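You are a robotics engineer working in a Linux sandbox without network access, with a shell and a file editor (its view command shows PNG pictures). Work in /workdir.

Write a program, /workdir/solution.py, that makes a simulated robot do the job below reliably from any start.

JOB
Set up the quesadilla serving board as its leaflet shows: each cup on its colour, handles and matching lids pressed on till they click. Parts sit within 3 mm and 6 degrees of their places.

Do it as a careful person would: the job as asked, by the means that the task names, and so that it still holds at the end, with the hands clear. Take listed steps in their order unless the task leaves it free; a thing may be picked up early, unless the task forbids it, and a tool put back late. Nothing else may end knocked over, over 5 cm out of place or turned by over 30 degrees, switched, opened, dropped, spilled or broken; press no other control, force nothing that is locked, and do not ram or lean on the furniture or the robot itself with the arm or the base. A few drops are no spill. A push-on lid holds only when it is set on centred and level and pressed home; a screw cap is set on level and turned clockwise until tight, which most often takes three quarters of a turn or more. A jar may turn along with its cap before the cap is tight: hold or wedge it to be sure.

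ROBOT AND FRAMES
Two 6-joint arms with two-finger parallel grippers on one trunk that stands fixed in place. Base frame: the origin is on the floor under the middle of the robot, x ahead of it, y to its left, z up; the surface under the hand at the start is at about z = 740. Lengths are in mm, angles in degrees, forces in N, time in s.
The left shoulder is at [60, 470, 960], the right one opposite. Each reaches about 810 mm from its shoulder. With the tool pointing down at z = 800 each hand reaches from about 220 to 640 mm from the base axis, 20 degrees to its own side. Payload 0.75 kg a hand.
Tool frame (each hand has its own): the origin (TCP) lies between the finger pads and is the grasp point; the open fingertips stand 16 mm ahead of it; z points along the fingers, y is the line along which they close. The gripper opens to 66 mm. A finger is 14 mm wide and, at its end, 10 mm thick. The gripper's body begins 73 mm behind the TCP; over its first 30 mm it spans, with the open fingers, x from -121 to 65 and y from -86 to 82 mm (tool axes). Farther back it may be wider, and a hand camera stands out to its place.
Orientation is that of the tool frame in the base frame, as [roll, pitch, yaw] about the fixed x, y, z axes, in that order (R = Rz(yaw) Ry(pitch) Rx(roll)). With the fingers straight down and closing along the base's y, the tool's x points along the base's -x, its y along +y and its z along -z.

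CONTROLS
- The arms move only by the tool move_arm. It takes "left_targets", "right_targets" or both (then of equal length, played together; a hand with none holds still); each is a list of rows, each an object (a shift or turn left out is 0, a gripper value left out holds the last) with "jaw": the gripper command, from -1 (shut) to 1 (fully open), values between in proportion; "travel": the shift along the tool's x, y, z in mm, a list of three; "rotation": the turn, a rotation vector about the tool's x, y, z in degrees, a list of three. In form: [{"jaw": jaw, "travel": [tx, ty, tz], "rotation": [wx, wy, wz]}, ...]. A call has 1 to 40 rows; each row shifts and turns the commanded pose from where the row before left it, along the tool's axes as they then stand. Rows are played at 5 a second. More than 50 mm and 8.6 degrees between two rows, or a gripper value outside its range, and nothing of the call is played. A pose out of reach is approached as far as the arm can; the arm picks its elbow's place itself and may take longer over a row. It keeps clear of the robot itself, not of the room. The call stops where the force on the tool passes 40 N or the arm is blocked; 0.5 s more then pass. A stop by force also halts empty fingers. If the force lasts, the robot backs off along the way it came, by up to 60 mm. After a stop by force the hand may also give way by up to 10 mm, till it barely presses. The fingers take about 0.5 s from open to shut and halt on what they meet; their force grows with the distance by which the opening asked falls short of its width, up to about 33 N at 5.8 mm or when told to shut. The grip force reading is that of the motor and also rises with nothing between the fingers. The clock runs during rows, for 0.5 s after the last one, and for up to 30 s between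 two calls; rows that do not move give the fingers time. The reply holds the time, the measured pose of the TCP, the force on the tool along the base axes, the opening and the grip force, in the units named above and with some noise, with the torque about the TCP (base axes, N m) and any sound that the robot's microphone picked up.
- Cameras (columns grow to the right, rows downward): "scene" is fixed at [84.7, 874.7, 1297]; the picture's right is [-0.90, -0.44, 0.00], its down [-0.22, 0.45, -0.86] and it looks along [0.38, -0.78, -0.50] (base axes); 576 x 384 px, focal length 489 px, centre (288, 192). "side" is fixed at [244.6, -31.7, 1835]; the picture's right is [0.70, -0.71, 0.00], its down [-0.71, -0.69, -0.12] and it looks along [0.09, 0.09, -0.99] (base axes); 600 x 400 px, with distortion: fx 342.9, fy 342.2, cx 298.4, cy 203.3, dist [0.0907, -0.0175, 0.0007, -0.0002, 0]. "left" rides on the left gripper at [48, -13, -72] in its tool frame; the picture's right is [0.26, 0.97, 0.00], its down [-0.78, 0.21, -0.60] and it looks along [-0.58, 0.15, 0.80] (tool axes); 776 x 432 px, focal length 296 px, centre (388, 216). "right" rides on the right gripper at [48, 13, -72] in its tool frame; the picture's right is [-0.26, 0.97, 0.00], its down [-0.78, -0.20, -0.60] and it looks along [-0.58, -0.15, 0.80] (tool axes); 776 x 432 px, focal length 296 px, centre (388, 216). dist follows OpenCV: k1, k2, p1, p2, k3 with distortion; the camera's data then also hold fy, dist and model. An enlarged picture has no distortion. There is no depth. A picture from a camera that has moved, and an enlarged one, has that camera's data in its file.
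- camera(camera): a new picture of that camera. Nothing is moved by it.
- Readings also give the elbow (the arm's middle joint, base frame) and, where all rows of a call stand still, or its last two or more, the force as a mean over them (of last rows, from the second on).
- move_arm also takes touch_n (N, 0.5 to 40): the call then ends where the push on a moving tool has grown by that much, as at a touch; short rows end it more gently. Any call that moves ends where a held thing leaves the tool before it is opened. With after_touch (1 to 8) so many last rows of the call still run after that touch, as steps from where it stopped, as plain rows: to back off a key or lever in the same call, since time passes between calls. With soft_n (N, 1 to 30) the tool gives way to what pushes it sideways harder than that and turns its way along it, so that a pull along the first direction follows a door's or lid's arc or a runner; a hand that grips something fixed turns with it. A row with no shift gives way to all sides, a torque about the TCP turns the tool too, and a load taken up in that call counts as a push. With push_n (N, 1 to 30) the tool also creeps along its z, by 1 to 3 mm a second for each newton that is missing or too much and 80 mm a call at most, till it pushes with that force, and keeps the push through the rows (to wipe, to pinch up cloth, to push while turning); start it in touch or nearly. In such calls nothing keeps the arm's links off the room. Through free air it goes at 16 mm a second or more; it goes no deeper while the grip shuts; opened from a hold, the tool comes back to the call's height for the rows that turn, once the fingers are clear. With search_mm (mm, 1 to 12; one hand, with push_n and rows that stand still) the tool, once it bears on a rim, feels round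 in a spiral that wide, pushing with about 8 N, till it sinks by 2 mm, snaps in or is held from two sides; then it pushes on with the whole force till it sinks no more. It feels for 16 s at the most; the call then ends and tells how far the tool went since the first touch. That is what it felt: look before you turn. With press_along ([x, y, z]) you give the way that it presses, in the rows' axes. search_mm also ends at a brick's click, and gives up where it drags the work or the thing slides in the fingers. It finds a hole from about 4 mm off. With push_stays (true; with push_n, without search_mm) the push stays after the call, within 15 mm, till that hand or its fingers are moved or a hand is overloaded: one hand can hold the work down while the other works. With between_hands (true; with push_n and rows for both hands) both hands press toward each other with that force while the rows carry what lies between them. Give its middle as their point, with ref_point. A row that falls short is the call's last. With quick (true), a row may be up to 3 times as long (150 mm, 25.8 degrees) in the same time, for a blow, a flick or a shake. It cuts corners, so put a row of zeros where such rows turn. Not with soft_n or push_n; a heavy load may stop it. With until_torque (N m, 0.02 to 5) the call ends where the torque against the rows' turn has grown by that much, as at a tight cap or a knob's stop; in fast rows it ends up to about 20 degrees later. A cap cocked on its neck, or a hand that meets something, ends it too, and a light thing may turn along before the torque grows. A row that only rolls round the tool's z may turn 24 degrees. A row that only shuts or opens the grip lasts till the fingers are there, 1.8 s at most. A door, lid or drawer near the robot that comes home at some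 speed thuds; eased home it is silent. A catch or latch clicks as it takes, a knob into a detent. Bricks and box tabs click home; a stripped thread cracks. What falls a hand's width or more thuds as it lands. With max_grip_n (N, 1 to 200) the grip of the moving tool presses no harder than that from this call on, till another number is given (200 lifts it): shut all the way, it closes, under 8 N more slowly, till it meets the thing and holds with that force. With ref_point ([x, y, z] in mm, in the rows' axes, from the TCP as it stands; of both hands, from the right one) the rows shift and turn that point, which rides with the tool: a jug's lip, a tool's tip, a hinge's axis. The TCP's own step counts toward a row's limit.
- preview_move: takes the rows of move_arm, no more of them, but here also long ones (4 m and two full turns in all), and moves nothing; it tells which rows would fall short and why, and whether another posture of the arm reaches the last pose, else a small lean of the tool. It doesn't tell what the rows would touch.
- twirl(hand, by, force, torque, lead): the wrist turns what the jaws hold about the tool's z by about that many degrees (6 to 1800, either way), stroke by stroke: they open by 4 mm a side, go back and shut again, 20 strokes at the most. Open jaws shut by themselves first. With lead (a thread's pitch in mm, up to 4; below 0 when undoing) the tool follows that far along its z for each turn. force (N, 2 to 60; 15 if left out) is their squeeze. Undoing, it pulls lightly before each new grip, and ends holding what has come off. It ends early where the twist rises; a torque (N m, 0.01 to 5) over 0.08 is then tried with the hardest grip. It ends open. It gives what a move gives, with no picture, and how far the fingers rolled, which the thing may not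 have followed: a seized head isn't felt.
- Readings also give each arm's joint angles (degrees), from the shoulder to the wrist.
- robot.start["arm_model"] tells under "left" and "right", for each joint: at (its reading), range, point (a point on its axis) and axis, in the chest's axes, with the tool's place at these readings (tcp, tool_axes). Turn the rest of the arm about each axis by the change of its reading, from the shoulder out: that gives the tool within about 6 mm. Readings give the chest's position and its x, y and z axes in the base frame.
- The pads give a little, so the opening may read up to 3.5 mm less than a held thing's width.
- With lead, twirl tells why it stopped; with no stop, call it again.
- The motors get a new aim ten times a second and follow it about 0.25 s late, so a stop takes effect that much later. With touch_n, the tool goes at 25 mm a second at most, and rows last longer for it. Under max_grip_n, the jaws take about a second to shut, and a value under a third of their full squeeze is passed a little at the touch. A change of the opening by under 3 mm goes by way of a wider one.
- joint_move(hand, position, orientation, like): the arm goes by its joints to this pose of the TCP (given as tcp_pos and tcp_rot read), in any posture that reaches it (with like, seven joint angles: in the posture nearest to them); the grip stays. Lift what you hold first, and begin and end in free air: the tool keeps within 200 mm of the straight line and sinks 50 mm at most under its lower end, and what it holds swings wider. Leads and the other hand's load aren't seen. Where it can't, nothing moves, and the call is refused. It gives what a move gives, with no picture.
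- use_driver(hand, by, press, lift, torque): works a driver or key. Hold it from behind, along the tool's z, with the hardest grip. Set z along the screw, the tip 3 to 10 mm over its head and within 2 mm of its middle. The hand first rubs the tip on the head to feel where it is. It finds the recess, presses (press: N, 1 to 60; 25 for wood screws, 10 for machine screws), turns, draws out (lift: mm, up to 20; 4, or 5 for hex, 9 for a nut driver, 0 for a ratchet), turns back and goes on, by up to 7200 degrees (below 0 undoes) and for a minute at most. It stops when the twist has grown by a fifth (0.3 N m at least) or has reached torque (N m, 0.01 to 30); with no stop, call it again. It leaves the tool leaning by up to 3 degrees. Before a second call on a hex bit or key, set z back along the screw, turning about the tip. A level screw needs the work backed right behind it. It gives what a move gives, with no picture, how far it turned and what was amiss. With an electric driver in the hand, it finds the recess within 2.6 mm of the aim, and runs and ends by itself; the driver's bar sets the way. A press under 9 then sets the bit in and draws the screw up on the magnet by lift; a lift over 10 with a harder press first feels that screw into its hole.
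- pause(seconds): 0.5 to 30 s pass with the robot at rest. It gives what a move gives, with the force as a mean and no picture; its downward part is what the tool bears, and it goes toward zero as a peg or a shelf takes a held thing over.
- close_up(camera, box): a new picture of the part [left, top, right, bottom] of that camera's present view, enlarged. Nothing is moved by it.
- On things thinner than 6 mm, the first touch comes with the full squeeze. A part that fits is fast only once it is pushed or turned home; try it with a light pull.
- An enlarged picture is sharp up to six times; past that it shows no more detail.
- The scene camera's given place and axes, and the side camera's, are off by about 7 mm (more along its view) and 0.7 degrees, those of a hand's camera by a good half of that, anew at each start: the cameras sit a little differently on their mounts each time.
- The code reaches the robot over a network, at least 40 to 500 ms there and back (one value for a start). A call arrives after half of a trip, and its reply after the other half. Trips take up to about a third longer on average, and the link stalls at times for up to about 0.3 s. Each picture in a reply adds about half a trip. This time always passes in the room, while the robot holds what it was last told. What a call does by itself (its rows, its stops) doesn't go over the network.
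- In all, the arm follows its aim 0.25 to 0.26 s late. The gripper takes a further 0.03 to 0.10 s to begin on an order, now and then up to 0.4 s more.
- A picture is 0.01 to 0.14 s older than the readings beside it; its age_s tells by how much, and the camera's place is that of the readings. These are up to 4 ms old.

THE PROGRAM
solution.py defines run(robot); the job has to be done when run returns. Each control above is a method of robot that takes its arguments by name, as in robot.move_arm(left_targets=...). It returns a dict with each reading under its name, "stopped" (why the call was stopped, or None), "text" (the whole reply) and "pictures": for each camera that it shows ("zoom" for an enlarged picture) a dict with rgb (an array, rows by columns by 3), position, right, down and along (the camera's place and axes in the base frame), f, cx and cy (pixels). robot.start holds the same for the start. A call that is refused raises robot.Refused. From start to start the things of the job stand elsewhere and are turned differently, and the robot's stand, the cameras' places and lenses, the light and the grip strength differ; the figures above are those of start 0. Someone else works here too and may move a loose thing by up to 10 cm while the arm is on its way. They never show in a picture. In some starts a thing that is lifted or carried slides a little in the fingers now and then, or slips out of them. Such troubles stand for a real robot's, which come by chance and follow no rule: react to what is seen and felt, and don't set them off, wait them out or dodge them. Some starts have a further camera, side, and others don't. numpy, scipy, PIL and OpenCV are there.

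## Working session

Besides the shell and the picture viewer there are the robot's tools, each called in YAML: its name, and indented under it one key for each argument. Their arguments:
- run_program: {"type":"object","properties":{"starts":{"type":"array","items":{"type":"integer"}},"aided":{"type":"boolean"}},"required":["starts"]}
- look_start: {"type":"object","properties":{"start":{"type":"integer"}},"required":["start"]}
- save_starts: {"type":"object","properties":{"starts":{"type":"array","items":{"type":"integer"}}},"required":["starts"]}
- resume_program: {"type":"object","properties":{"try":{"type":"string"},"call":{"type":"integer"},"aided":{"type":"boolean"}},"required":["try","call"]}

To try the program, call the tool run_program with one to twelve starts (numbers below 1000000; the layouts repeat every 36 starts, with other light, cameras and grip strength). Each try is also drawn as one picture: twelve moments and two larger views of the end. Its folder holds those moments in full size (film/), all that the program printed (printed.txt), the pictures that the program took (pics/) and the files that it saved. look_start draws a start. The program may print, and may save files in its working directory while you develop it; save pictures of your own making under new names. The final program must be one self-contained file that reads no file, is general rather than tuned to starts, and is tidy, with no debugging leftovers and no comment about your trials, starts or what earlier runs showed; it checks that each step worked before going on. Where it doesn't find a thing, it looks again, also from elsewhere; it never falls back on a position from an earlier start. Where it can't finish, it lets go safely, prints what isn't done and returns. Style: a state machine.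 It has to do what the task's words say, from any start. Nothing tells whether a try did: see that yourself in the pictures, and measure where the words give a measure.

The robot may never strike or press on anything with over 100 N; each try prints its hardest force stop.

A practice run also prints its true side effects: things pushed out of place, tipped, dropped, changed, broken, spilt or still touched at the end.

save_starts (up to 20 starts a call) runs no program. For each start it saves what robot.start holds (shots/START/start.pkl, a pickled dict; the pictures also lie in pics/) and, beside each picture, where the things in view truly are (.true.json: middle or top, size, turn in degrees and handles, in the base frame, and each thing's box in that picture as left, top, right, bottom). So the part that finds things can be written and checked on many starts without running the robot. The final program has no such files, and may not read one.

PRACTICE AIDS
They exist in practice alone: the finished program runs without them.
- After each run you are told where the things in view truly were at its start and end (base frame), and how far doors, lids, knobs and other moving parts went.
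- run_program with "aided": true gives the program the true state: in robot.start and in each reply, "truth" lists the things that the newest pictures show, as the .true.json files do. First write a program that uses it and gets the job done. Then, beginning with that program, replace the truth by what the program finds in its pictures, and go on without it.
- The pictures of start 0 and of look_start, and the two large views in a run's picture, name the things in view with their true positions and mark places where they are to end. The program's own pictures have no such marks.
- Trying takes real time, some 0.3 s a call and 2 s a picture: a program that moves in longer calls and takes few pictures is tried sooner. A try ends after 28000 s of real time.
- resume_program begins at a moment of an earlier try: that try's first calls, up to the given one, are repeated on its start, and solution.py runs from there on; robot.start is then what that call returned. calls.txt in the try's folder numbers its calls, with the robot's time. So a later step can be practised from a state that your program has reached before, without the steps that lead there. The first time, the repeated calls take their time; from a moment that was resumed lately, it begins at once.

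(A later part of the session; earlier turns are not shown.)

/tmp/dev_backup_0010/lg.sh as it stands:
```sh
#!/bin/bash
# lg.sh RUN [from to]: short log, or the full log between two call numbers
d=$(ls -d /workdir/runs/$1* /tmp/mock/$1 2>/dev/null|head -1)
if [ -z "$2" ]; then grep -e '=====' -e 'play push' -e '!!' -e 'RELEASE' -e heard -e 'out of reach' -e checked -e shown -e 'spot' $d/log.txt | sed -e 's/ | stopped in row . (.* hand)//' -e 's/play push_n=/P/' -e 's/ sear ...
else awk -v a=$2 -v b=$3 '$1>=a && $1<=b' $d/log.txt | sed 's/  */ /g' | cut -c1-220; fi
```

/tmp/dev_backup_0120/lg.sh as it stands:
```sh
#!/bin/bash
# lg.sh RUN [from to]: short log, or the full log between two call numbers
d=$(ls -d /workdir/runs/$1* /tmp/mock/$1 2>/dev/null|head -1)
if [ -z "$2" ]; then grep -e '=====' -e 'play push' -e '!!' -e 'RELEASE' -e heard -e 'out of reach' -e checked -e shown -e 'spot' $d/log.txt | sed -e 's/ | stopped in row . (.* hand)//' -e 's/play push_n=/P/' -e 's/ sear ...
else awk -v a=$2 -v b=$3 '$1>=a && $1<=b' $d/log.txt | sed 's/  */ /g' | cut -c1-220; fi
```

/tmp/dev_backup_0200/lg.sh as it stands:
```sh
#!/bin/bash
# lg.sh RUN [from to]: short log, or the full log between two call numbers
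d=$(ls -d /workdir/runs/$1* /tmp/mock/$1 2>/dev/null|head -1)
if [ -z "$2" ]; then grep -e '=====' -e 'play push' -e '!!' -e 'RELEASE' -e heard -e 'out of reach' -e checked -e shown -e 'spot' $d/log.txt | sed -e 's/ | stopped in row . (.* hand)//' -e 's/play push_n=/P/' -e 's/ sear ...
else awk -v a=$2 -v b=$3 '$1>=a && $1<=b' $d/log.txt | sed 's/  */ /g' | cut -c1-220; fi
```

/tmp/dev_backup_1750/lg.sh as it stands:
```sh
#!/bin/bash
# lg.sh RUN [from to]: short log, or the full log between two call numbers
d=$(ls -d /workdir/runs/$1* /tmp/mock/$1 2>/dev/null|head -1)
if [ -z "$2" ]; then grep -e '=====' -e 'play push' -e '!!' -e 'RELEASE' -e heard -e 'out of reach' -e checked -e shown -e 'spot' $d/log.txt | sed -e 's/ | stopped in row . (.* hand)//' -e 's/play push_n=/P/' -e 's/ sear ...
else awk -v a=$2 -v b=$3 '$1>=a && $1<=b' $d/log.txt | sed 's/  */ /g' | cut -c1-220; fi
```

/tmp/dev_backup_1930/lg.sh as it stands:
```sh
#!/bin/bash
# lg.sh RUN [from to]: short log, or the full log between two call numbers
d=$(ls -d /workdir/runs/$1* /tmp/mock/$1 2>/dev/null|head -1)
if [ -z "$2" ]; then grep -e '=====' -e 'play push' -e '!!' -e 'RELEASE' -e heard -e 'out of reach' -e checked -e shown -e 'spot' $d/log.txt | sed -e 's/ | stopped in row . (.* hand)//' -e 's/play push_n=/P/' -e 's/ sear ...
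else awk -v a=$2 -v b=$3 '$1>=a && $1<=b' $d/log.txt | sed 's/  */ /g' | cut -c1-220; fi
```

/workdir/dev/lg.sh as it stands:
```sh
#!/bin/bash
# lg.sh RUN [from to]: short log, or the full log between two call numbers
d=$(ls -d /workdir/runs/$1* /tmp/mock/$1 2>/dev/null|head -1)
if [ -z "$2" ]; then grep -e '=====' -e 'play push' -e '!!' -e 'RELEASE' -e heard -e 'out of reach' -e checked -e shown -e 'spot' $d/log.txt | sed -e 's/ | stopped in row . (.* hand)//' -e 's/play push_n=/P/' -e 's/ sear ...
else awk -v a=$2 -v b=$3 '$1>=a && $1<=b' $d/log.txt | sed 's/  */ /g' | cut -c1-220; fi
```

```bash
cd /workdir/dev; bash lg.sh 036_start133 | sed -n '/===== quesadilla/,$p' | head -50; cat mo.py; cat devlog.py
```

```text
726 ===== quesadilla from [508.4 435.6 741.3] to [-10.5 0.0] left cost 1.3 lean 0 open 25
743 shown quesadilla [ 0.4 0.1 -1.2 0.4 1.8 0.1]
755 -- RELEASE height -1.3 off [ 0.3 -0.4]
763 checked quesadilla [-0.5 -0.6 -0.2 -0.2 0.0 0.5] ok 
763 ===== quesadilla from [610.1 310.2 741.7] to [-39.5 0.0] left cost 2.5 lean 8 open 25
780 shown quesadilla [-2.0 -0.7 1.8 -0.2 -0.2 0.0]
791 -- RELEASE height 1.3 off [-0.0 1.0]
799 checked quesadilla [ 0.5 2.0 0.1 -0.1 -0.0 -0.0] ok 
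799 ===== quesadilla from [615.3 181.0 740.3] to [-68.5 0.0] left cost 6.0 lean 32 open 25
801 !! APPROACH: the quesadilla is not where it was
810 spot quesadilla 0.10(749,69,128) 0.09(766,37,109) 0.06(741,50,147)
810 ===== quesadilla from [701.0 348.4 740.8] to [-68.5 0.0] left cost 10.4 lean 32 open 47
827 shown quesadilla [ 2.6 -0.2 1.5 -0.3 1.1 0.3]
839 -- RELEASE height 0.7 off [0.3 0.5]
847 checked quesadilla [-0.5 -0.3 -0.1 0.1 0.0 -0.4] ok 
851 spot quesadilla 
855 spot quesadilla 0.18(567,172,57) 0.15(768,16,82) 0.13(578,139,102) 0.12(773,59,84) 0.10(742,22,163)
859 spot quesadilla 
863 spot quesadilla 0.14(772,30,113) 0.12(761,41,106) 0.12(765,8,82) 0.11(747,73,133) 0.10(770,49,85)
867 spot quesadilla 0.15(531,252,173) 0.12(509,498,89) 0.08(193,566,89) 0.08(193,580,89) 0.06(503,455,63) 0.06(467,623,0) 0.06(407,572,92)
871 spot quesadilla 0.14(635,453,0) 0.11(587,497,89) 0.11(587,498,89) 0.10(664,497,89) 0.08(356,580,89) 0.08(663,448,86) 0.06(604,557,96)
875 spot quesadilla 0.15(464,473,179) 0.11(377,701,90) 0.11(372,756,97) 0.11(483,572,89) 0.10(210,637,89) 0.10(503,503,90) 0.09(413,473,2)
879 spot quesadilla 0.12(619,473,-179) 0.12(540,760,89) 0.09(367,765,90) 0.09(367,738,89) 0.08(655,503,90) 0.08(646,573,85) 0.08(629,764,133)
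886 spot quesadilla 0.18(226,-372,89) 0.11(294,-373,89) 0.09(203,-403,72) 0.09(225,-402,89) 0.06(251,-231,168) 0.05(250,-390,13) 0.04(213,-405,72)
890 spot quesadilla 0.15(772,59,81) 0.14(761,67,82) 0.14(768,40,65) 0.12(767,32,82) 0.12(754,21,81) 0.07(738,-4,51) 0.06(761,68,136)
894 spot quesadilla 0.09(232,-481,89) 0.05(251,-505,-3) 0.04(238,-517,140) 0.04(212,-491,139) 0.03(255,-496,29)
898 spot quesadilla 
902 spot quesadilla 0.09(235,-327,111) 0.09(250,-597,89) 0.06(251,-624,1) 0.05(198,-529,80) 0.05(200,-561,78) 0.05(202,-597,110) 0.05(196,-542,87)
906 spot quesadilla 
914 spot_fallen quesadilla 0.65[580.4 177.4 754.6] lean 78 0.61[580.0 176.9 755.2] lean 77 0.59[580.5 177.8 755.6] lean 77 TRUE []
914 !! CHOOSE: no way found to bring a quesadilla to its place
928 spot_fallen quesadilla 0.65[580.3 176.9 750.5] lean 84 0.65[580.3 176.9 750.6] lean 84 0.65[580.3 176.9 750.2] lean 85 TRUE []
928 !! CHOOSE: no way found to bring a quesadilla to its place
939 spot_fallen quesadilla 0.65[580.3 177.0 750.4] lean 84 0.65[580.3 177.0 750.2] lean 84 0.65[580.3 177.0 750.2] lean 84 TRUE []
939 !! CHOOSE: no way found to bring a quesadilla to its place
950 spot_fallen quesadilla 0.65[580.2 177.0 750.4] lean 84 0.65[580.2 177.0 750.3] lean 84 0.64[580.2 177.0 750.5] lean 84 TRUE []
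954 checked spoon [ 0.0 0.1 0.0 -0.0 0.5 0.8] ok 
954 checked spoon [-0.2 0.2 0.1 -0.5 0.8 0.1] ok 
954 checked spoon [-0.2 0.6 -0.1 0.0 -0.3 -0.5] ok 
958 checked quesadilla [-0.6 -0.4 -0.0 0.1 0.0 -0.5] ok 
958 checked quesadilla [ 0.5 2.1 0.0 0.0 -0.0 -0.1] ok 
958 checked quesadilla [-0.5 -0.7 -0.3 -0.3 -0.0 0.5] ok 
958 !! Not done: a quesadilla is not in its place.
959 !! 959 calls 1361
import sys,cv2,dbg
d=sys.argv[1]; ids=[int(x) for x in sys.argv[2].split(',')]; cols=int(sys.argv[3]) if len(sys.argv)>3 else 2; s=float(sys.argv[4]) if len(sys.argv)>4 else 1
dbg.grid([cv2.imread(f'{d}/dbg/{i:03d}.jpg') for i in ids],cols,s=s)
"dev only: logging hooks, applied to the solution's globals"
import numpy as np, cv2, os, dbg, types, time, builtins, pickle
np.set_printoptions(suppress=True,precision=1,linewidth=220,floatmode='fixed')
def hook(g,robot,pics=True):
    S=types.SimpleNamespace(**g); Arm,World,Job=g['Arm'],g['World'],g['Job']
    os.makedirs('dbg',exist_ok=True); log=open('log.txt','w'); st={'quiet':0}
    def say(*a): print(robot.n,*a,file=log,flush=True)
    def pr(*a): say('!!',*a); builtins.print(robot.n,*a)
    g['say']=say; g['print']=pr
    follow=Arm.follow
    def f(s,poses,*a,**k):
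        try: return follow(s,poses,*a,**k)
        finally:
            T=s.tool; W=poses[-1]
            say('move',s.hand[0],len(poses),W[:3,3],'err',T[:3,3]-W[:3,3],'%.1f'%S.norm(S.rotvec(T@S.inv(W))),'Fz',s.reply[s.hand+'_contact_force'][2],'op',s.opening,sound(s.reply))
    Arm.follow=f
    def sound(r):
        t=[l for l in r['text'].split('\n') if not l.startswith(('left_','right_','time_s','chest')) and l.strip() and 'joints allow' not in l]
        return ' | '.join(t).replace('; the commanded pose is now the measured one','').replace('tool went since the first touch','went').replace('it sank and bears again, or is held from two sides','sank')[:300]
    play=Arm.play
    def p(s,rows,**k):
        r=play(s,rows,**k)
        if k: say('play',' '.join('%s=%s'%(a,b) for a,b in k.items() if a!='press_along'),s.tool[:3,3],'op',s.opening,'grip',s.reply[s.hand+'_grip_force'],'F',np.array(s.reply[s.hand+'_contact_force']),sound(s.reply))
        return r
    Arm.play=p
    fit=World.fit; cnt=[0]
    def w(s,views,thing,T,sigma,*a,**k):
        st['infit']=1; r=fit(s,views,thing,T,sigma,*a,**k); st['infit']=0
        if st['quiet']: return r
        cnt[0]+=1
        say('fit',cnt[0],thing.kind.title,'sup %.2f seen %.0f share %.2f'%(r.support,r.seen,r.share),'d',S.offset(T,r.T),'at',r.T[:3,3])
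        if pics:
            im=np.hstack([dbg.draw(S,v,[(s.shape(thing),r.T,s.blockers(thing,r.T))]+([(S.fingers(round(thing.carrier.opening),True),views[0].tool)] if v is not views[0] and isinstance(thing.carrier,Arm) else [])) for v in views[:2]]); cv2.putText(im,'%d #%d %s %.2f'%(robot.n,cnt[0],thing.kind.title,r.support),(5,425),0,.6,(0,255,0),2)
            cv2.imwrite('dbg/%03d.jpg'%cnt[0],im)
        return r
    World.fit=w
    track=g['track']
    def tr(views,shape,T,sigma,*a,**k):
        r=track(views,shape,T,sigma,*a,**k)
        if isinstance(shape,S.Group) and st['state']=='PASS_ON' and not st.get('infit'):
            cnt[0]+=1; say('both',cnt[0],'sup %.2f seen %.0f'%(r.support,r.seen),S.offset(T,r.T)); cv2.imwrite('dbg/%03d.jpg'%cnt[0],dbg.draw(S,views[0],[(shape,r.T,[])]))
        elif len(shape.corners)==len(S.fingers(10,True).corners): say('fingers sup %.2f seen %.0f'%(r.support,r.seen),S.offset(T,r.T))
        return r
    g['track']=tr
    spot=World.spot
    def sp(s,views,plan,thing,*a):
        st['quiet']+=1
        try: r=spot(s,views,plan,thing,*a)
        finally: st['quiet']-=1
        say('spot',thing.kind.title,' '.join('%.2f(%d,%d,%d)'%(m,T[0,3],T[1,3],S.yaw_of(T)) for m,T in r[:7])); return r
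    World.spot=sp
    spf=World.spot_fallen
    def sf(s,views,plan,thing):
        st['quiet']+=1
        try: r=spf(s,views,plan,thing)
        finally: st['quiet']-=1
        T=getattr(robot,'truth',None) or []; T=T['things'] if isinstance(T,dict) else T
        say('spot_fallen',thing.kind.title,' '.join('%.2f%s lean %d'%(m,S.apply(T,thing.kind.shape.middle),S.lean_of(T)) for m,T in r[:3]),'TRUE',[(t['name'][:5],t['centre'],t['tilt']) for t in T if thing.kind.name in t['name']]); return r
    World.spot_fallen=sf
    look=Arm.look; snaps=open('snaps.pkl','wb')
    def lk(s):
        v=look(s); J=st.get('job')
        if J:
            W=J.world; allt=[W.board,W.rack]+W.parts
            pickle.dump(dict(n=robot.n,hand=s.hand,frame=v.frame,tool=v.tool,op=s.opening,state=st['state'],part=allt.index(J.part) if J.part else -1,truth=getattr(robot,'truth',None),cal=(s.calibration.values,s.calibration.mount),
              things=[(t.kind.title,t.T.copy() if t.located else None,'table' if t.carrier is None else 'hand' if isinstance(t.carrier,Arm) else t.carrier.kind.name) for t in allt]),snaps); snaps.flush()
        return v
    Arm.look=lk
    known={}
    def true_offset(seat):
        T=getattr(robot,'truth',None); T=T['things'] if isinstance(T,dict) else T or []
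        for t in T:
            if t['name']=='serving board': known['B']=S.flat(*t['centre'][:2],764,t['yaw'])
        if 'B' not in known or not seat.located: return ''
        B=known['B']; B=B if abs((S.yaw_of(B)-S.yaw_of(seat.carrier.T)+180)%360-180)<90 else B@S.turn(2,180)
        B=S.flat(*B[:3,3],S.yaw_of(B)); P=B@seat.local@S.shift(z=seat.kind.height/2)
        c=[t for t in T if seat.kind.name in t['name'] and S.norm(np.array(t['centre'])-P[:3,3])<25]
        return 'TRUE %s yaw %.0f tilt %s'%(S.apply(S.inv(P),c[0]['centre']),(c[0]['yaw']-S.yaw_of(B)+90)%180-90,c[0]['tilt']) if c else ''
    step=Job.step
    def stp(s,state):
        n=st['state']=state.name; st['job']=s
        if n=='APPROACH': say('=====',s.part.kind.title,'from',s.part.T[:3,3],'to',s.seat.local[:2,3],'' if s.seat is s.goal else 'RELAY',s.carry.hand,'cost %.1f lean %.0f open %.0f'%(s.carry.cost,180-S.lean_of(s.carry.held),s.carry.grip.opening))
        elif n=='RELEASE': say('--',n,'height %.1f'%s.height(),'off',(s.arm.load.T-s.target())[:2,3])
        elif n!='CHOOSE': say('--',n)
        before=list(s.unchecked); was=s.arm.load and s.arm.load.local
        try: r=step(s,state)
        except (S.Trouble,robot.Refused): raise
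        except Exception:
            import traceback; pr('BUG',traceback.format_exc()[-700:]); raise
        if n=='SHOW': say('shown',s.arm.load.kind.title,S.offset(was,s.arm.load.local))
        for part,seat in before if n=='CHECK' else ():
            if (part,seat) not in s.unchecked: say('checked',part.kind.title,min((S.offset(seat.local@S.turn(2,a),part.local) for a in (0,180)),key=lambda e:S.norm(e[3:]) if not part.kind.round else 0) if part.located else 'LOST','ok' if seat.part else 'NOT OK' if seat is s.goal else '-',true_offset(seat))
        return r
    Job.step=stp
    return say
```

```bash
cd /workdir/dev; bash lg.sh 036_start133 780 812; ls /workdir/runs/036_start133/pics | wc -l;  ls /workdir/runs/036_start133/pics | tail -75 | head -30; cat snaps.py
```

```text
780 move r 25 [ 340.0 -500.0 1030.0] err [-1.2 1.3 0.6] 0.2 Fz -2.8 op 66.2 
780 fingers sup 0.94 seen 64 [-1.4 -0.0 -1.3 -0.1 0.8 -0.1]
780 fit 319 quesadilla sup 0.78 seen 242 share 0.67 d [-2.0 -0.7 1.8 -0.2 -0.2 0.0] at [418.3 88.9 883.2]
780 fit 320 quesadilla sup 0.79 seen 242 share 0.67 d [-12.4 -0.7 3.3 -0.2 14.6 0.0] at [418.3 88.9 883.2]
780 fit 321 quesadilla sup 0.78 seen 240 share 0.67 d [ 8.4 -0.7 2.8 -0.2 -14.7 0.0] at [418.3 88.9 883.1]
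780 fit 322 quesadilla sup 0.65 seen 235 share 0.65 d [-20.8 0.0 3.9 -0.2 17.2 -0.2] at [421.2 89.7 880.8]
780 fit 323 quesadilla sup 0.74 seen 244 share 0.71 d [ 18.2 -0.7 6.9 -0.3 -12.0 0.0] at [418.4 88.9 883.3]
780 shown quesadilla [-2.0 -0.7 1.8 -0.2 -0.2 0.0]
780 -- ALIGN
781 move l 1 [421.2 88.4 932.4] err [ 1.3 -1.2 4.5] 0.4 Fz -0.2 op 13.5 
783 move l 5 [454.8 107.7 890.3] err [-1.1 1.0 0.7] 0.4 Fz 1.5 op 13.5 
784 fit 324 board sup 0.69 seen 400 share 0.53 d [-0.3 0.1 0.8 0.0 0.1 -0.0] at [453.7 68.1 764.8]
785 move l 4 [454.9 108.0 859.5] err [ 1.5 1.0 -0.5] 0.3 Fz 0.4 op 13.5 
786 fit 325 board sup 0.67 seen 372 share 0.48 d [ 0.1 -0.3 0.7 0.0 0.1 -0.0] at [453.4 68.0 764.7]
787 move l 2 [454.7 107.9 854.5] err [-0.5 -0.9 -1.6] 0.3 Fz 2.3 op 13.5 
787 -- INSERT
788 move l 1 [454.7 107.9 851.5] err [-0.5 -0.6 -0.7] 0.3 Fz 1.7 op 13.5 
789 move l 11 [454.7 107.9 818.5] err [-0.1 -0.0 1.0] 0.3 Fz 1.5 op 13.5 
790 fit 326 board sup 0.68 seen 247 share 0.33 d [-0.0 0.1 0.7 0.0 0.2 0.0] at [453.5 68.0 764.7]
791 move l 2 [454.7 107.9 815.5] err [0.1 0.9 0.3] 0.3 Fz 1.9 op 13.5 
791 -- RELEASE height 1.3 off [-0.0 1.0]
792 -- WITHDRAW
793 move l 3 [453.9 108.0 823.2] err [ 0.5 1.5 -2.5] 0.5 Fz -3.2 op 19.1 
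794 move l 4 [453.9 108.0 847.2] err [ 0.5 -1.6 -1.5] 0.5 Fz -4.6 op 19.1 
795 move l 4 [417.8 106.4 881.0] err [-1.4 -1.6 -0.6] 0.3 Fz -1.5 op 65.8 
795 -- CHECK
796 move l 17 [462.4 81.9 880.0] err [-1.2 -0.2 -3.2] 0.1 Fz -1.5 op 65.8 
797 fit 327 board sup 0.60 seen 554 share 0.69 d [ 0.6 0.3 0.1 0.0 -0.0 -0.1] at [453.8 67.4 764.1]
798 move l 10 [467.0 110.8 921.6] err [0.6 0.4 3.4] 0.6 Fz 1.4 op 65.8 
799 fit 328 board sup 0.56 seen 566 share 0.72 d [-0.8 -0.1 0.0 0.0 0.0 0.1] at [453.7 68.2 764.0]
799 fit 329 quesadilla sup 0.87 seen 351 share 0.87 d [ 0.5 2.0 0.1 -0.1 -0.0 -0.0] at [452.5 109.6 764.2]
799 fit 330 quesadilla sup 0.87 seen 351 share 0.87 d [ 0.5 2.0 0.4 -0.0 -0.0 -0.0] at [452.5 109.7 764.5]
799 checked quesadilla [ 0.5 2.0 0.1 -0.1 -0.0 -0.0] ok 
799 ===== quesadilla from [615.3 181.0 740.3] to [-68.5 0.0] left cost 6.0 lean 32 open 25
800 move l 14 [615.3 234.9 840.2] err [-2.8 -1.0 0.3] 0.3 Fz 2.6 op 65.8 
801 fit 331 quesadilla sup 0.13 seen 155 share 0.88 d [ 1.3 2.4 -0.0 0.0 -0.0 3.9] at [613.0 182.3 742.0]
801 fit 332 quesadilla sup 0.16 seen 180 share 1.00 d [-42.9 14.7 0.0 0.0 0.0 3.1] at [600.7 138.1 742.0]
801 !! APPROACH: the quesadilla is not where it was
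801 -- RECOVER
803 move l 3 [612.6 234.3 848.0] err [ 1.5 0.4 -0.6] 0.4 Fz -2.8 op 65.8 
804 move l 5 [612.6 234.3 880.0] err [-0.9 0.8 -1.6] 0.4 Fz -3.4 op 65.8 
804 -- SEARCH
805 move l 1 [611.7 235.1 878.4] err [-0.1 1.2 1.0] 0.4 Fz -2.8 op 65.8 
807 move l 9 [578.8 221.7 983.9] err [0.3 2.5 0.1] 0.2 Fz -3.7 op 65.8 
809 move l 19 [562.9 205.3 983.2] err [-0.8 -2.1 -1.4] 0.3 Fz 3.1 op 65.8 
810 spot quesadilla 0.10(749,69,128) 0.09(766,37,109) 0.06(741,50,147)
810 ===== quesadilla from [701.0 348.4 740.8] to [-68.5 0.0] left cost 10.4 lean 32 open 47
811 move l 15 [661.7 385.2 840.7] err [-0.5 -1.0 -1.0] 0.2 Fz 1.9 op 65.8 
812 fit 333 quesadilla sup 0.68 seen 223 share 1.00 d [-2.8 -1.6 -2.7 0.0 -0.1 -2.3] at [703.1 346.0 739.3]
462
910_left.png
912_left.json
912_left.png
915_left.json
915_left.png
917_left.json
917_left.png
919_left.json
919_left.png
921_left.json
921_left.png
923_left.json
923_left.png
925_left.json
925_left.png
927_left.json
927_left.png
929_left.json
929_left.png
931_left.json
931_left.png
933_left.json
933_left.png
935_left.json
935_left.png
937_left.json
937_left.png
942_right.json
942_right.png
944_right.json
"views of a run with the things as believed then"
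import pickle, rec, sol as S, numpy as np
KINDS={k.title:k for k in [S.BOARD,S.RACK,S.HANDLE,S.DIVIDER,S.SPOON,S.QUESADILLA,*S.CUPS.values(),*S.LIDS.values()]}
class Run:
        s.snaps=[]
        with open(path+'/snaps.pkl','rb') as f:
            try:
                while True: s.snaps.append(pickle.load(f))
            except EOFError: pass
        s.calls=[c for c in rec.load(path) if not isinstance(c[2],str)]; s.by={x['n']:x for x in s.snaps}
        s.cal={x['hand']:x['cal'] for x in s.snaps}
    def picture(s,x): return rec.unpack(s.calls[x['n']][2])['pictures'][x['hand']]
    def view(s,x):
        C=S.Calibration(x['hand']); C.values,C.mount=s.cal[x['hand']] if x['state']=='CALIBRATE' else x['cal']
        return C.view(s.picture(x),S.fingers(round(x['op'])))
    def world(s,x):
        W=S.World(); allt=[W.board,W.rack]+W.parts
        for t,(name,T,c) in zip(allt,x['things']):
            t.carrier=t.local=None
            if T is not None: t.put(T,{'board':W.board,'rack':W.rack}.get(c))
            t.where=c
        return W,allt
```

View /workdir/runs/036_start133/film.png

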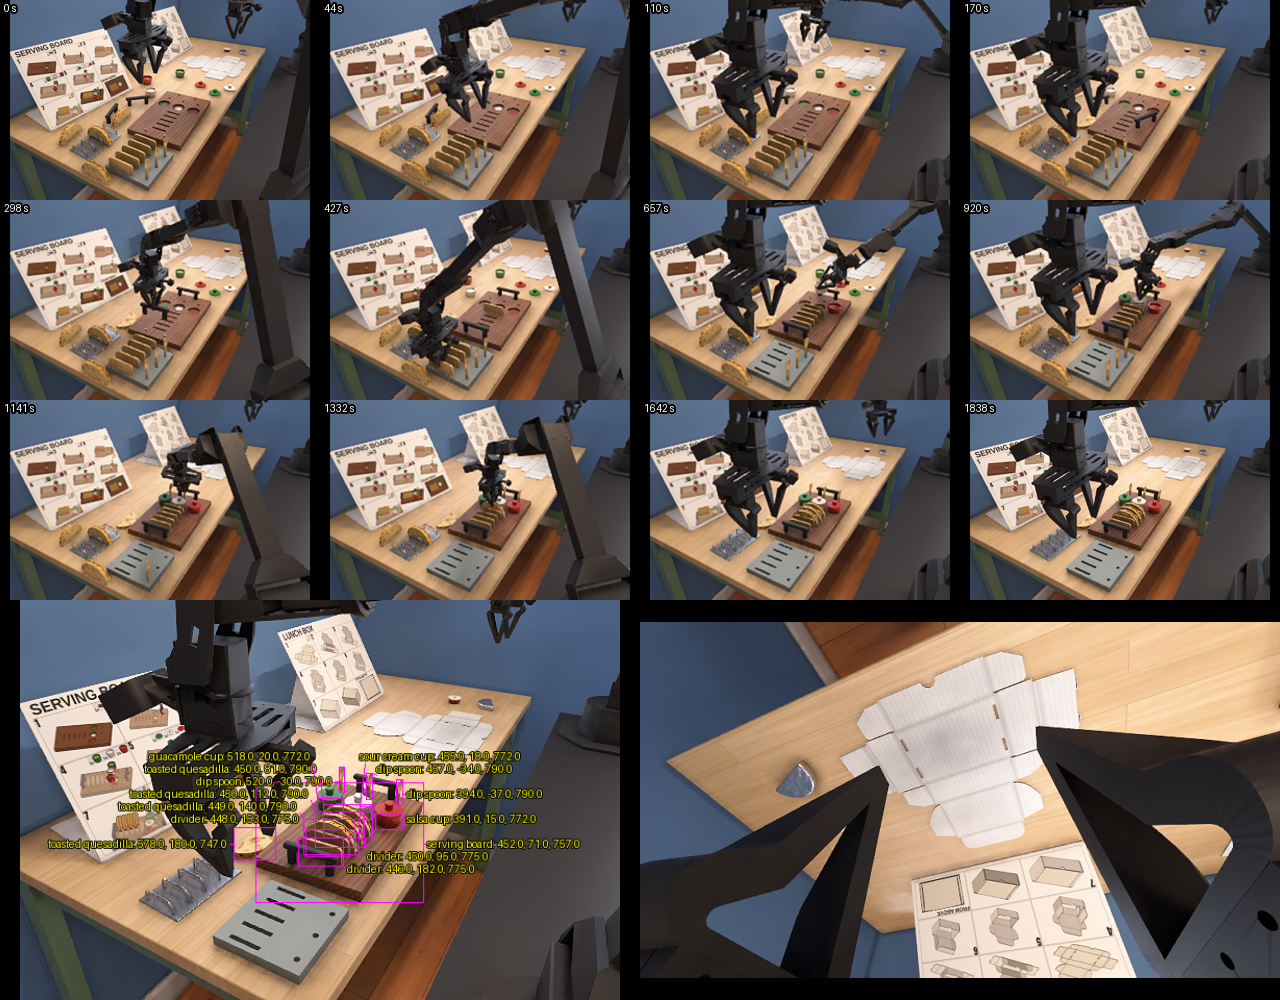

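```bash
cd /workdir/dev; bash lg.sh 036_start133 | sed -n '1,22p'; bash lg.sh 036_start133 50 112 | grep -v "^.. spot"
```

```text
52 spot rack 0.72(450,333,-90) 0.72(449,333,-90) 0.37(426,308,179) 0.23(308,334,89) 0.19(449,362,-78) 0.18(425,-364,0) 0.17(459,304,-108)
52 spot handle 0.85(632,47,43) 0.83(661,178,106) 0.51(620,38,43) 0.33(642,56,43) 0.27(242,211,27) 0.27(308,-176,89) 0.26(260,-159,162)
52 spot red cup 0.51(712,-143,0) 0.47(712,-143,0) 0.44(713,-143,0) 0.43(711,-142,0) 0.35(474,-249,0) 0.29(468,-248,0) 0.27(467,-247,0)
52 spot white cup 0.80(627,-41,0) 0.36(339,-279,0) 0.28(753,-395,0) 0.23(752,172,0) 0.19(761,-444,0) 0.17(751,99,0) 0.16(602,-442,0)
52 spot green cup 0.79(606,-297,0) 0.69(606,-297,0) 0.62(607,-297,0) 0.59(606,-297,0) 0.31(386,-205,0) 0.29(380,-205,0) 0.26(379,-204,0)
52 spot red lid 0.92(471,-248,0) 0.81(472,-248,0) 0.76(472,-248,0) 0.67(472,-248,0) 0.38(732,-146,0) 0.32(733,-147,0) 0.30(732,-146,0)
52 spot white lid 0.91(337,-282,0) 0.28(779,-398,0) 0.27(760,-33,0) 0.24(778,93,0) 0.23(375,-448,0) 0.21(611,-462,0) 0.19(601,-462,0)
52 spot green lid 0.91(383,-202,0) 0.79(383,-202,0) 0.72(383,-202,0)
52 spot quesadilla 0.79(610,310,-3) 0.73(508,435,-3) 0.71(615,181,90) 0.66(701,348,100) 0.54(700,346,93) 0.54(606,310,0) 0.53(606,308,-3)
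56 spot red cup 0.68(712,-141,0) 0.59(713,-140,0) 0.55(712,-141,0) 0.53(713,-141,0) 0.48(712,-141,0) 0.47(713,-141,0) 0.15(761,-2,0)
56 ===== handle from [661.9 179.0 739.7] to [-40.0 -72.0] RELAY left cost 15.3 lean 32 open 46
77 -- RELEASE height 0.8 off [0.3 0.4]
82 checked handle [ 0.4 -0.2 -0.3 0.0 0.0 -0.3] - 
82 ===== handle from [382.2 106.2 763.3] to [143.0 0.0] right cost 2.0 lean 32 open 32
106 P14s3.0 [459.5 -75.7 805.2] op 12.7 F [-3.0 -2.6 4.5] went [-2.2, -4.4, -10.6] | heard: snap: sank
106 -- RELEASE height 0.1 off [ 1.4 -1.4]
111 checked handle [ 0.2 -0.2 0.1 -0.0 -0.0 0.1] ok 
111 ===== handle from [632.9 47.5 739.7] to [-85.0 -72.0] RELAY right cost 21.4 lean 48 open 32
130 -- RELEASE height 1.2 off [-0.9 -0.4]
135 checked handle [ 0.4 0.2 0.2 0.0 -0.0 0.1] - 
135 ===== handle from [377.1 148.6 764.1] to [-143.0 0.0] left cost 0.0 lean 0 open 32
157 P14s3.0 [452.2 210.8 805.9] op 12.8 F [-1.9 0.6 2.5] went [-0.3, 0.2, -0.8] | heard: snap: sank
51 move r 15 [ 417.2 -249.8 957.9] err [1.2 0.1 3.6] 0.3 Fz -0.8 op 66.0 
52 -- SURVEY
52 -- SEARCH
53 move r 15 [ 615.6 -188.6 965.8] err [-3.1 0.7 0.6] 0.4 Fz -3.0 op 66.0 
55 move r 21 [ 630.9 -205.3 967.9] err [2.4 0.2 3.5] 0.2 Fz 3.0 op 66.0 
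56 ===== handle from [661.9 179.0 739.7] to [-40.0 -72.0] RELAY left cost 15.3 lean 32 open 46
57 move r 16 [ 340.0 -500.0 1030.0] err [-2.6 2.1 -7.1] 0.2 Fz 0.8 op 66.0 
58 move l 1 [ 336.7 501.9 1033.6] err [-0.8 -0.4 2.9] 0.6 Fz -1.0 op 66.1 
60 move l 15 [648.4 183.2 844.5] err [-1.1 -1.0 0.5] 0.2 Fz 2.4 op 66.1 
61 fit 1 handle sup 0.94 seen 107 share 0.70 d [-0.9 1.0 -0.2 0.0 -0.0 -0.1] at [661.2 177.8 739.8]
62 move l 3 [658.9 169.3 811.5] err [ 2.0 0.1 -1.5] 0.2 Fz 1.5 op 66.1 
63 fit 2 handle sup 0.93 seen 116 share 0.73 d [ 0.1 -0.1 -0.1 0.0 0.0 -0.1] at [661.3 178.0 739.9]
63 -- GRASP
64 play max_grip_n=200 [663.1 166.6 801.1] op 46.1 grip 0.0 F [-11.3 4.2 1.9] 
64 move l 3 [662.4 165.4 801.1] err [0.7 1.2 0.0] 0.2 Fz 1.9 op 46.1 
65 move l 4 [665.2 162.2 787.3] err [-2.3 1.1 -0.5] 0.4 Fz 1.8 op 46.1 
66 move l 3 [665.2 162.2 782.3] err [-0.8 -2.7 -0.6] 0.4 Fz 2.1 op 46.1 
67 move l 2 [665.2 162.2 781.7] err [1.1 0.1 0.3] 0.2 Fz 2.1 op 46.1 
68 play max_grip_n=200 [666.2 163.5 781.3] op 12.9 grip 32.3 F [-3.6 1.9 1.0] 
69 move l 3 [666.2 163.5 789.3] err [1.3 1.1 3.8] 0.5 Fz -4.0 op 12.9 
70 move l 5 [666.2 163.5 826.3] err [-1.3 1.9 0.4] 0.3 Fz -3.8 op 12.9 
70 -- ALIGN
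71 move l 17 [374.4 91.7 878.0] err [-0.6 1.0 1.0] 0.5 Fz 2.2 op 12.9 
72 fit 3 handle sup 0.73 seen 64 share 0.53 d [ 1.0 -0.6 1.5 -0.3 -1.3 -0.2] at [382.4 107.2 839.4]
72 fit 4 handle sup 0.75 seen 65 share 0.54 d [ 2.1 -0.5 1.8 -0.3 -1.0 -0.3] at [382.9 108.2 839.8]
72 fit 5 board sup 0.71 seen 135 share 0.32 d [-0.4 0.4 0.1 0.0 0.1 -0.2] at [455.8 69.8 764.1]
73 move l 8 [374.4 92.3 815.4] err [-0.2 -0.1 2.4] 0.4 Fz 1.5 op 12.9 
74 fit 6 handle sup 0.78 seen 63 share 0.52 d [ 0.5 -0.5 0.0 -0.1 -0.1 -0.0] at [382.4 106.7 777.7]
74 fit 7 handle sup 0.80 seen 64 share 0.53 d [ 1.1 -0.5 0.1 -0.2 0.2 -0.1] at [382.7 107.2 777.8]
74 fit 8 board sup 0.81 seen 172 share 0.44 d [ 0.2 -0.3 -0.1 -0.0 0.0 0.1] at [455.5 69.5 763.9]
75 move l 3 [373.8 91.6 810.3] err [ 0.4 0.2 -0.1] 0.6 Fz 2.0 op 12.9 
75 -- INSERT
76 move l 1 [373.8 91.6 808.3] err [ 0.8 -0.3 -0.5] 0.2 Fz 1.4 op 12.9 
77 move l 2 [373.8 91.6 805.3] err [ 0.3 0.4 -0.2] 0.0 Fz 4.9 op 12.9 
77 -- RELEASE height 0.8 off [0.3 0.4]
78 -- WITHDRAW
79 move l 3 [374.3 92.1 812.9] err [-0.6 1.9 -1.6] 0.4 Fz -3.4 op 24.7 
80 move l 4 [374.3 92.1 836.9] err [-0.3 0.7 -2.8] 0.4 Fz -2.8 op 24.7 
81 move l 3 [387.0 116.5 866.6] err [-2.2 -2.4 -2.3] 0.5 Fz -3.8 op 65.7 
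81 -- CHECK
82 fit 9 board sup 0.77 seen 270 share 0.60 d [ 0.1 0.1 -0.5 -0.0 0.1 -0.1] at [455.6 69.4 763.5]
82 fit 10 handle sup 0.92 seen 83 share 0.61 d [ 0.4 -0.2 -0.3 -0.0 -0.0 -0.3] at [382.2 106.2 763.3]
82 fit 11 handle sup 0.93 seen 83 share 0.61 d [ 0.3 -0.3 -0.6 -0.0 -0.0 -0.3] at [382.2 106.1 763.0]
82 checked handle [ 0.4 -0.2 -0.3 0.0 0.0 -0.3] - 
82 ===== handle from [382.2 106.2 763.3] to [143.0 0.0] right cost 2.0 lean 32 open 32
83 move l 23 [ 340.0 500.0 1030.0] err [-1.7 -1.8 1.6] 0.5 Fz -2.6 op 65.7 
84 move r 1 [ 334.8 -498.1 1023.9] err [-1.0 0.4 2.6] 0.5 Fz -2.8 op 66.0 
86 move r 19 [369.1 80.9 868.0] err [ 2.5 -1.4 0.8] 0.4 Fz 1.5 op 66.0 
87 fit 12 board sup 0.82 seen 302 share 0.68 d [ 0.8 -0.3 -0.2 -0.0 -0.0 0.2] at [455.3 68.6 763.8]
87 fit 13 handle sup 0.91 seen 97 share 0.72 d [ 2.6 -0.1 0.0 0.0 -0.0 -0.0] at [383.0 107.5 763.5]
88 move r 3 [377.7 97.3 835.2] err [-1.2 0.8 0.2] 0.3 Fz 1.1 op 66.0 
89 fit 14 board sup 0.83 seen 271 share 0.63 d [ 0.2 -0.0 -0.2 -0.0 -0.0 -0.0] at [455.3 68.5 763.8]
89 fit 15 handle sup 0.76 seen 100 share 0.76 d [ 0.9 -0.0 0.0 -0.0 -0.0 -0.0] at [383.4 108.1 763.5]
89 -- GRASP
90 play max_grip_n=200 [380.8 102.8 822.5] op 32.0 grip 0.0 F [-3.3 -5.5 1.9] 
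90 move r 4 [380.6 102.6 824.7] err [ 0.2 0.2 -2.2] 0.4 Fz 1.9 op 32.0 
91 move r 4 [382.6 106.4 810.9] err [-0.5 0.4 -0.3] 0.1 Fz 1.6 op 32.0 
92 move r 2 [382.6 106.4 805.9] err [-1.4 -0.1 0.3] 0.3 Fz 1.9 op 32.0 
93 play max_grip_n=200 [380.8 105.8 805.4] op 12.6 grip 33.2 F [-4.3 -5.9 0.2] 
94 move r 3 [380.8 105.8 813.4] err [-1.3 -2.4 -5.7] 1.0 Fz -2.9 op 12.6 
95 move r 5 [380.8 105.8 850.4] err [ 1.3 1.0 -3.2] 0.8 Fz -3.8 op 12.6 
95 -- ALIGN
96 move r 15 [459.2 -74.5 878.5] err [3.1 1.7 0.2] 0.4 Fz 1.8 op 12.6 
97 fit 16 handle sup 0.80 seen 78 share 0.65 d [-0.4 -0.3 0.5 -0.2 0.4 -0.0] at [465.4 -73.1 836.9]
97 fit 17 handle sup 0.80 seen 78 share 0.65 d [-0.7 -0.3 0.7 -0.2 0.5 -0.0] at [465.0 -73.1 837.0]
97 fit 18 board sup 0.76 seen 74 share 0.17 d [-1.9 2.4 -0.3 -0.1 0.0 -0.2] at [457.6 70.5 763.7]
98 move r 7 [461.1 -72.3 826.0] err [-0.1 1.4 -0.2] 0.2 Fz 1.3 op 12.6 
99 fit 19 handle sup 0.81 seen 78 share 0.64 d [-0.1 -0.3 0.1 -0.2 0.0 -0.0] at [463.7 -71.3 784.6]
99 fit 20 handle sup 0.81 seen 79 share 0.65 d [-0.2 -0.3 0.1 -0.1 0.0 -0.0] at [463.7 -71.2 784.6]
99 fit 21 board sup 0.73 seen 96 share 0.23 d [ 0.8 -0.4 0.2 0.0 0.0 -0.0] at [457.2 69.7 764.2]
100 move r 2 [460.7 -73.2 821.4] err [-1.0 0.9 -0.0] 0.3 Fz 1.7 op 12.6 
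100 -- INSERT
101 move r 2 [460.7 -73.2 818.4] err [-0.6 1.0 0.3] 0.2 Fz 1.8 op 12.6 
102 move r 1 [460.7 -73.2 818.4] err [-1.3 -0.2 -2.2] 0.2 Fz 1.4 op 12.6 
103 move r 1 [460.7 -73.2 816.2] err [ 0.7 -1.4 1.3] 0.2 Fz 1.0 op 12.6 
104 move r 1 [460.7 -73.2 816.2] err [-0.1 0.9 0.5] 0.3 Fz 1.3 op 12.6 
105 move r 4 [460.7 -73.2 811.9] err [0.9 1.9 4.2] 0.7 Fz 8.4 op 12.6 
106 play push_n=14 search_mm=3.0 [459.5 -75.7 805.2] op 12.7 grip 32.5 F [-3.0 -2.6 4.5] the right went: [-2.2, -4.4, -10.6] | heard: snap | stopped in row 3 (right hand): sank
106 -- RELEASE height 0.1 off [ 1.4 -1.4]
107 -- WITHDRAW
108 move r 3 [459.5 -75.9 813.4] err [ 0.4 -1.5 1.0] 0.4 Fz -2.6 op 25.0 
109 move r 4 [459.5 -75.9 837.4] err [-0.5 1.3 1.7] 0.3 Fz -3.5 op 25.0 
110 move r 3 [430.5 -78.4 866.0] err [0.0 1.3 2.3] 0.4 Fz -2.2 op 66.3 
110 -- CHECK
111 fit 22 board sup 0.78 seen 139 share 0.31 d [ 1.6 -2.4 0.5 -0.0 0.1 -0.2] at [455.0 68.0 764.5]
111 fit 23 handle sup 0.94 seen 94 share 0.71 d [ 0.2 -0.2 0.1 -0.0 -0.0 0.1] at [461.3 -75.0 764.4]
111 fit 24 handle sup 0.94 seen 94 share 0.71 d [ 0.7 -0.2 -0.0 -0.0 0.0 0.1] at [461.7 -75.0 764.2]
111 checked handle [ 0.2 -0.2 0.1 -0.0 -0.0 0.1] ok 
111 ===== handle from [632.9 47.5 739.7] to [-85.0 -72.0] RELAY right cost 21.4 lean 48 open 32
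112 move r 1 [430.4 -77.0 868.3] err [-2.0 -1.5 2.5] 0.4 Fz -3.1 op 66.3 
```

```bash
cd /workdir/runs/036_start133; ls pics | head -70 | grep png | tr '\n' ' '; python - <<'E'
from PIL import Image
ims=[Image.open(f'pics/{n}.png') for n in ('062_left','064_left','073_left','083_left')]
W=Image.new('RGB',(776*2,432*2))
for k,i in enumerate(ims): W.paste(i,((k%2)*776,(k//2)*432))
W.save('/tmp/m.png')
E
```

```text
000_left.png 000_right.png 000_scene.png 000_side.png 008_left.png 011_left.png 013_left.png 016_left.png 018_left.png 021_left.png 023_left.png 026_left.png 028_left.png 031_left.png 033_left.png 040_right.png 043_right.png 045_right.png 048_right.png 050_right.png 053_right.png 055_right.png 058_right.png 060_right.png 063_right.png 065_right.png 068_right.png 070_right.png 076_left.png 079_left.png 090_left.png 092_left.png 1004_left.png 1006_left.png 1008_left.png Traceback (most recent call last):
  File "<stdin>", line 2, in <module>
    fp = builtins.open(filename, "rb")
FileNotFoundError: [Errno 2] No such file or directory: 'pics/062_left.png'
```

View /tmp/m.png

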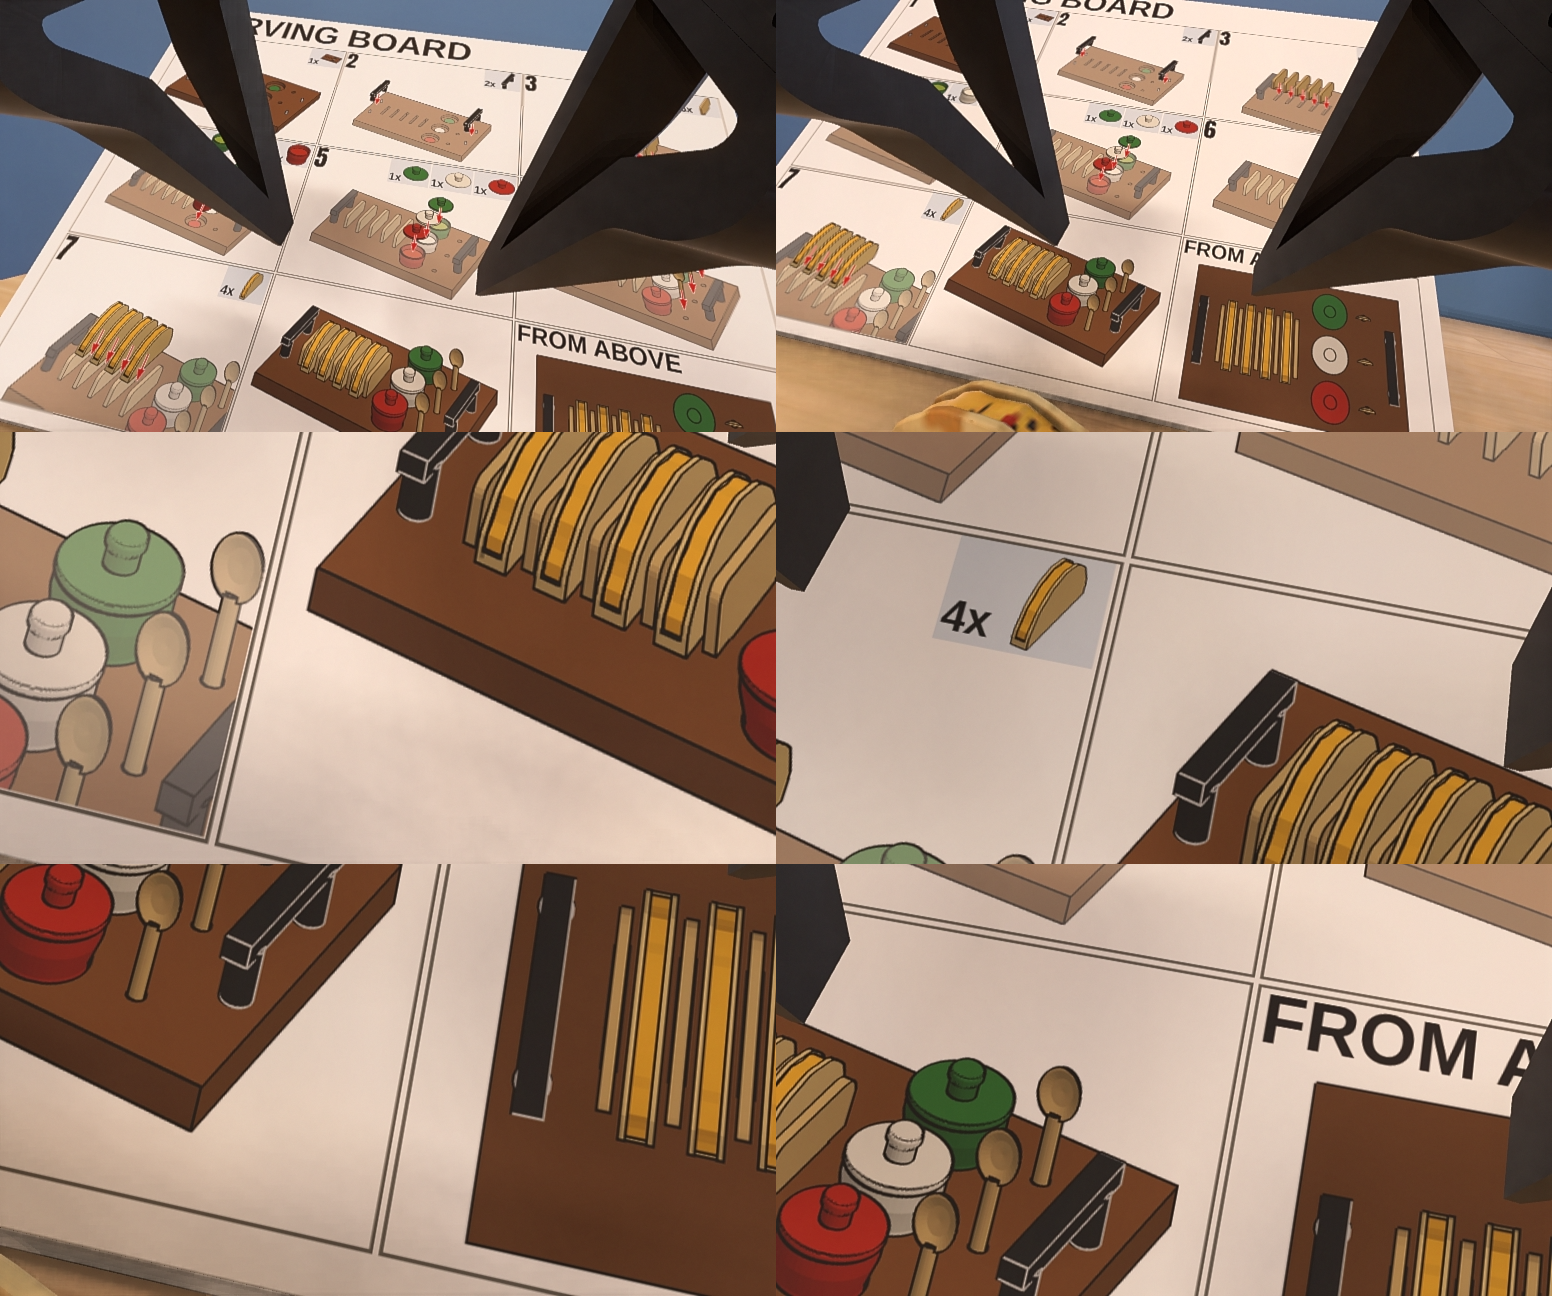

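```bash
cd /workdir/dev; python mo.py /workdir/runs/036_start133 1,2,3,9 2 1
```

```text
(no output)
```

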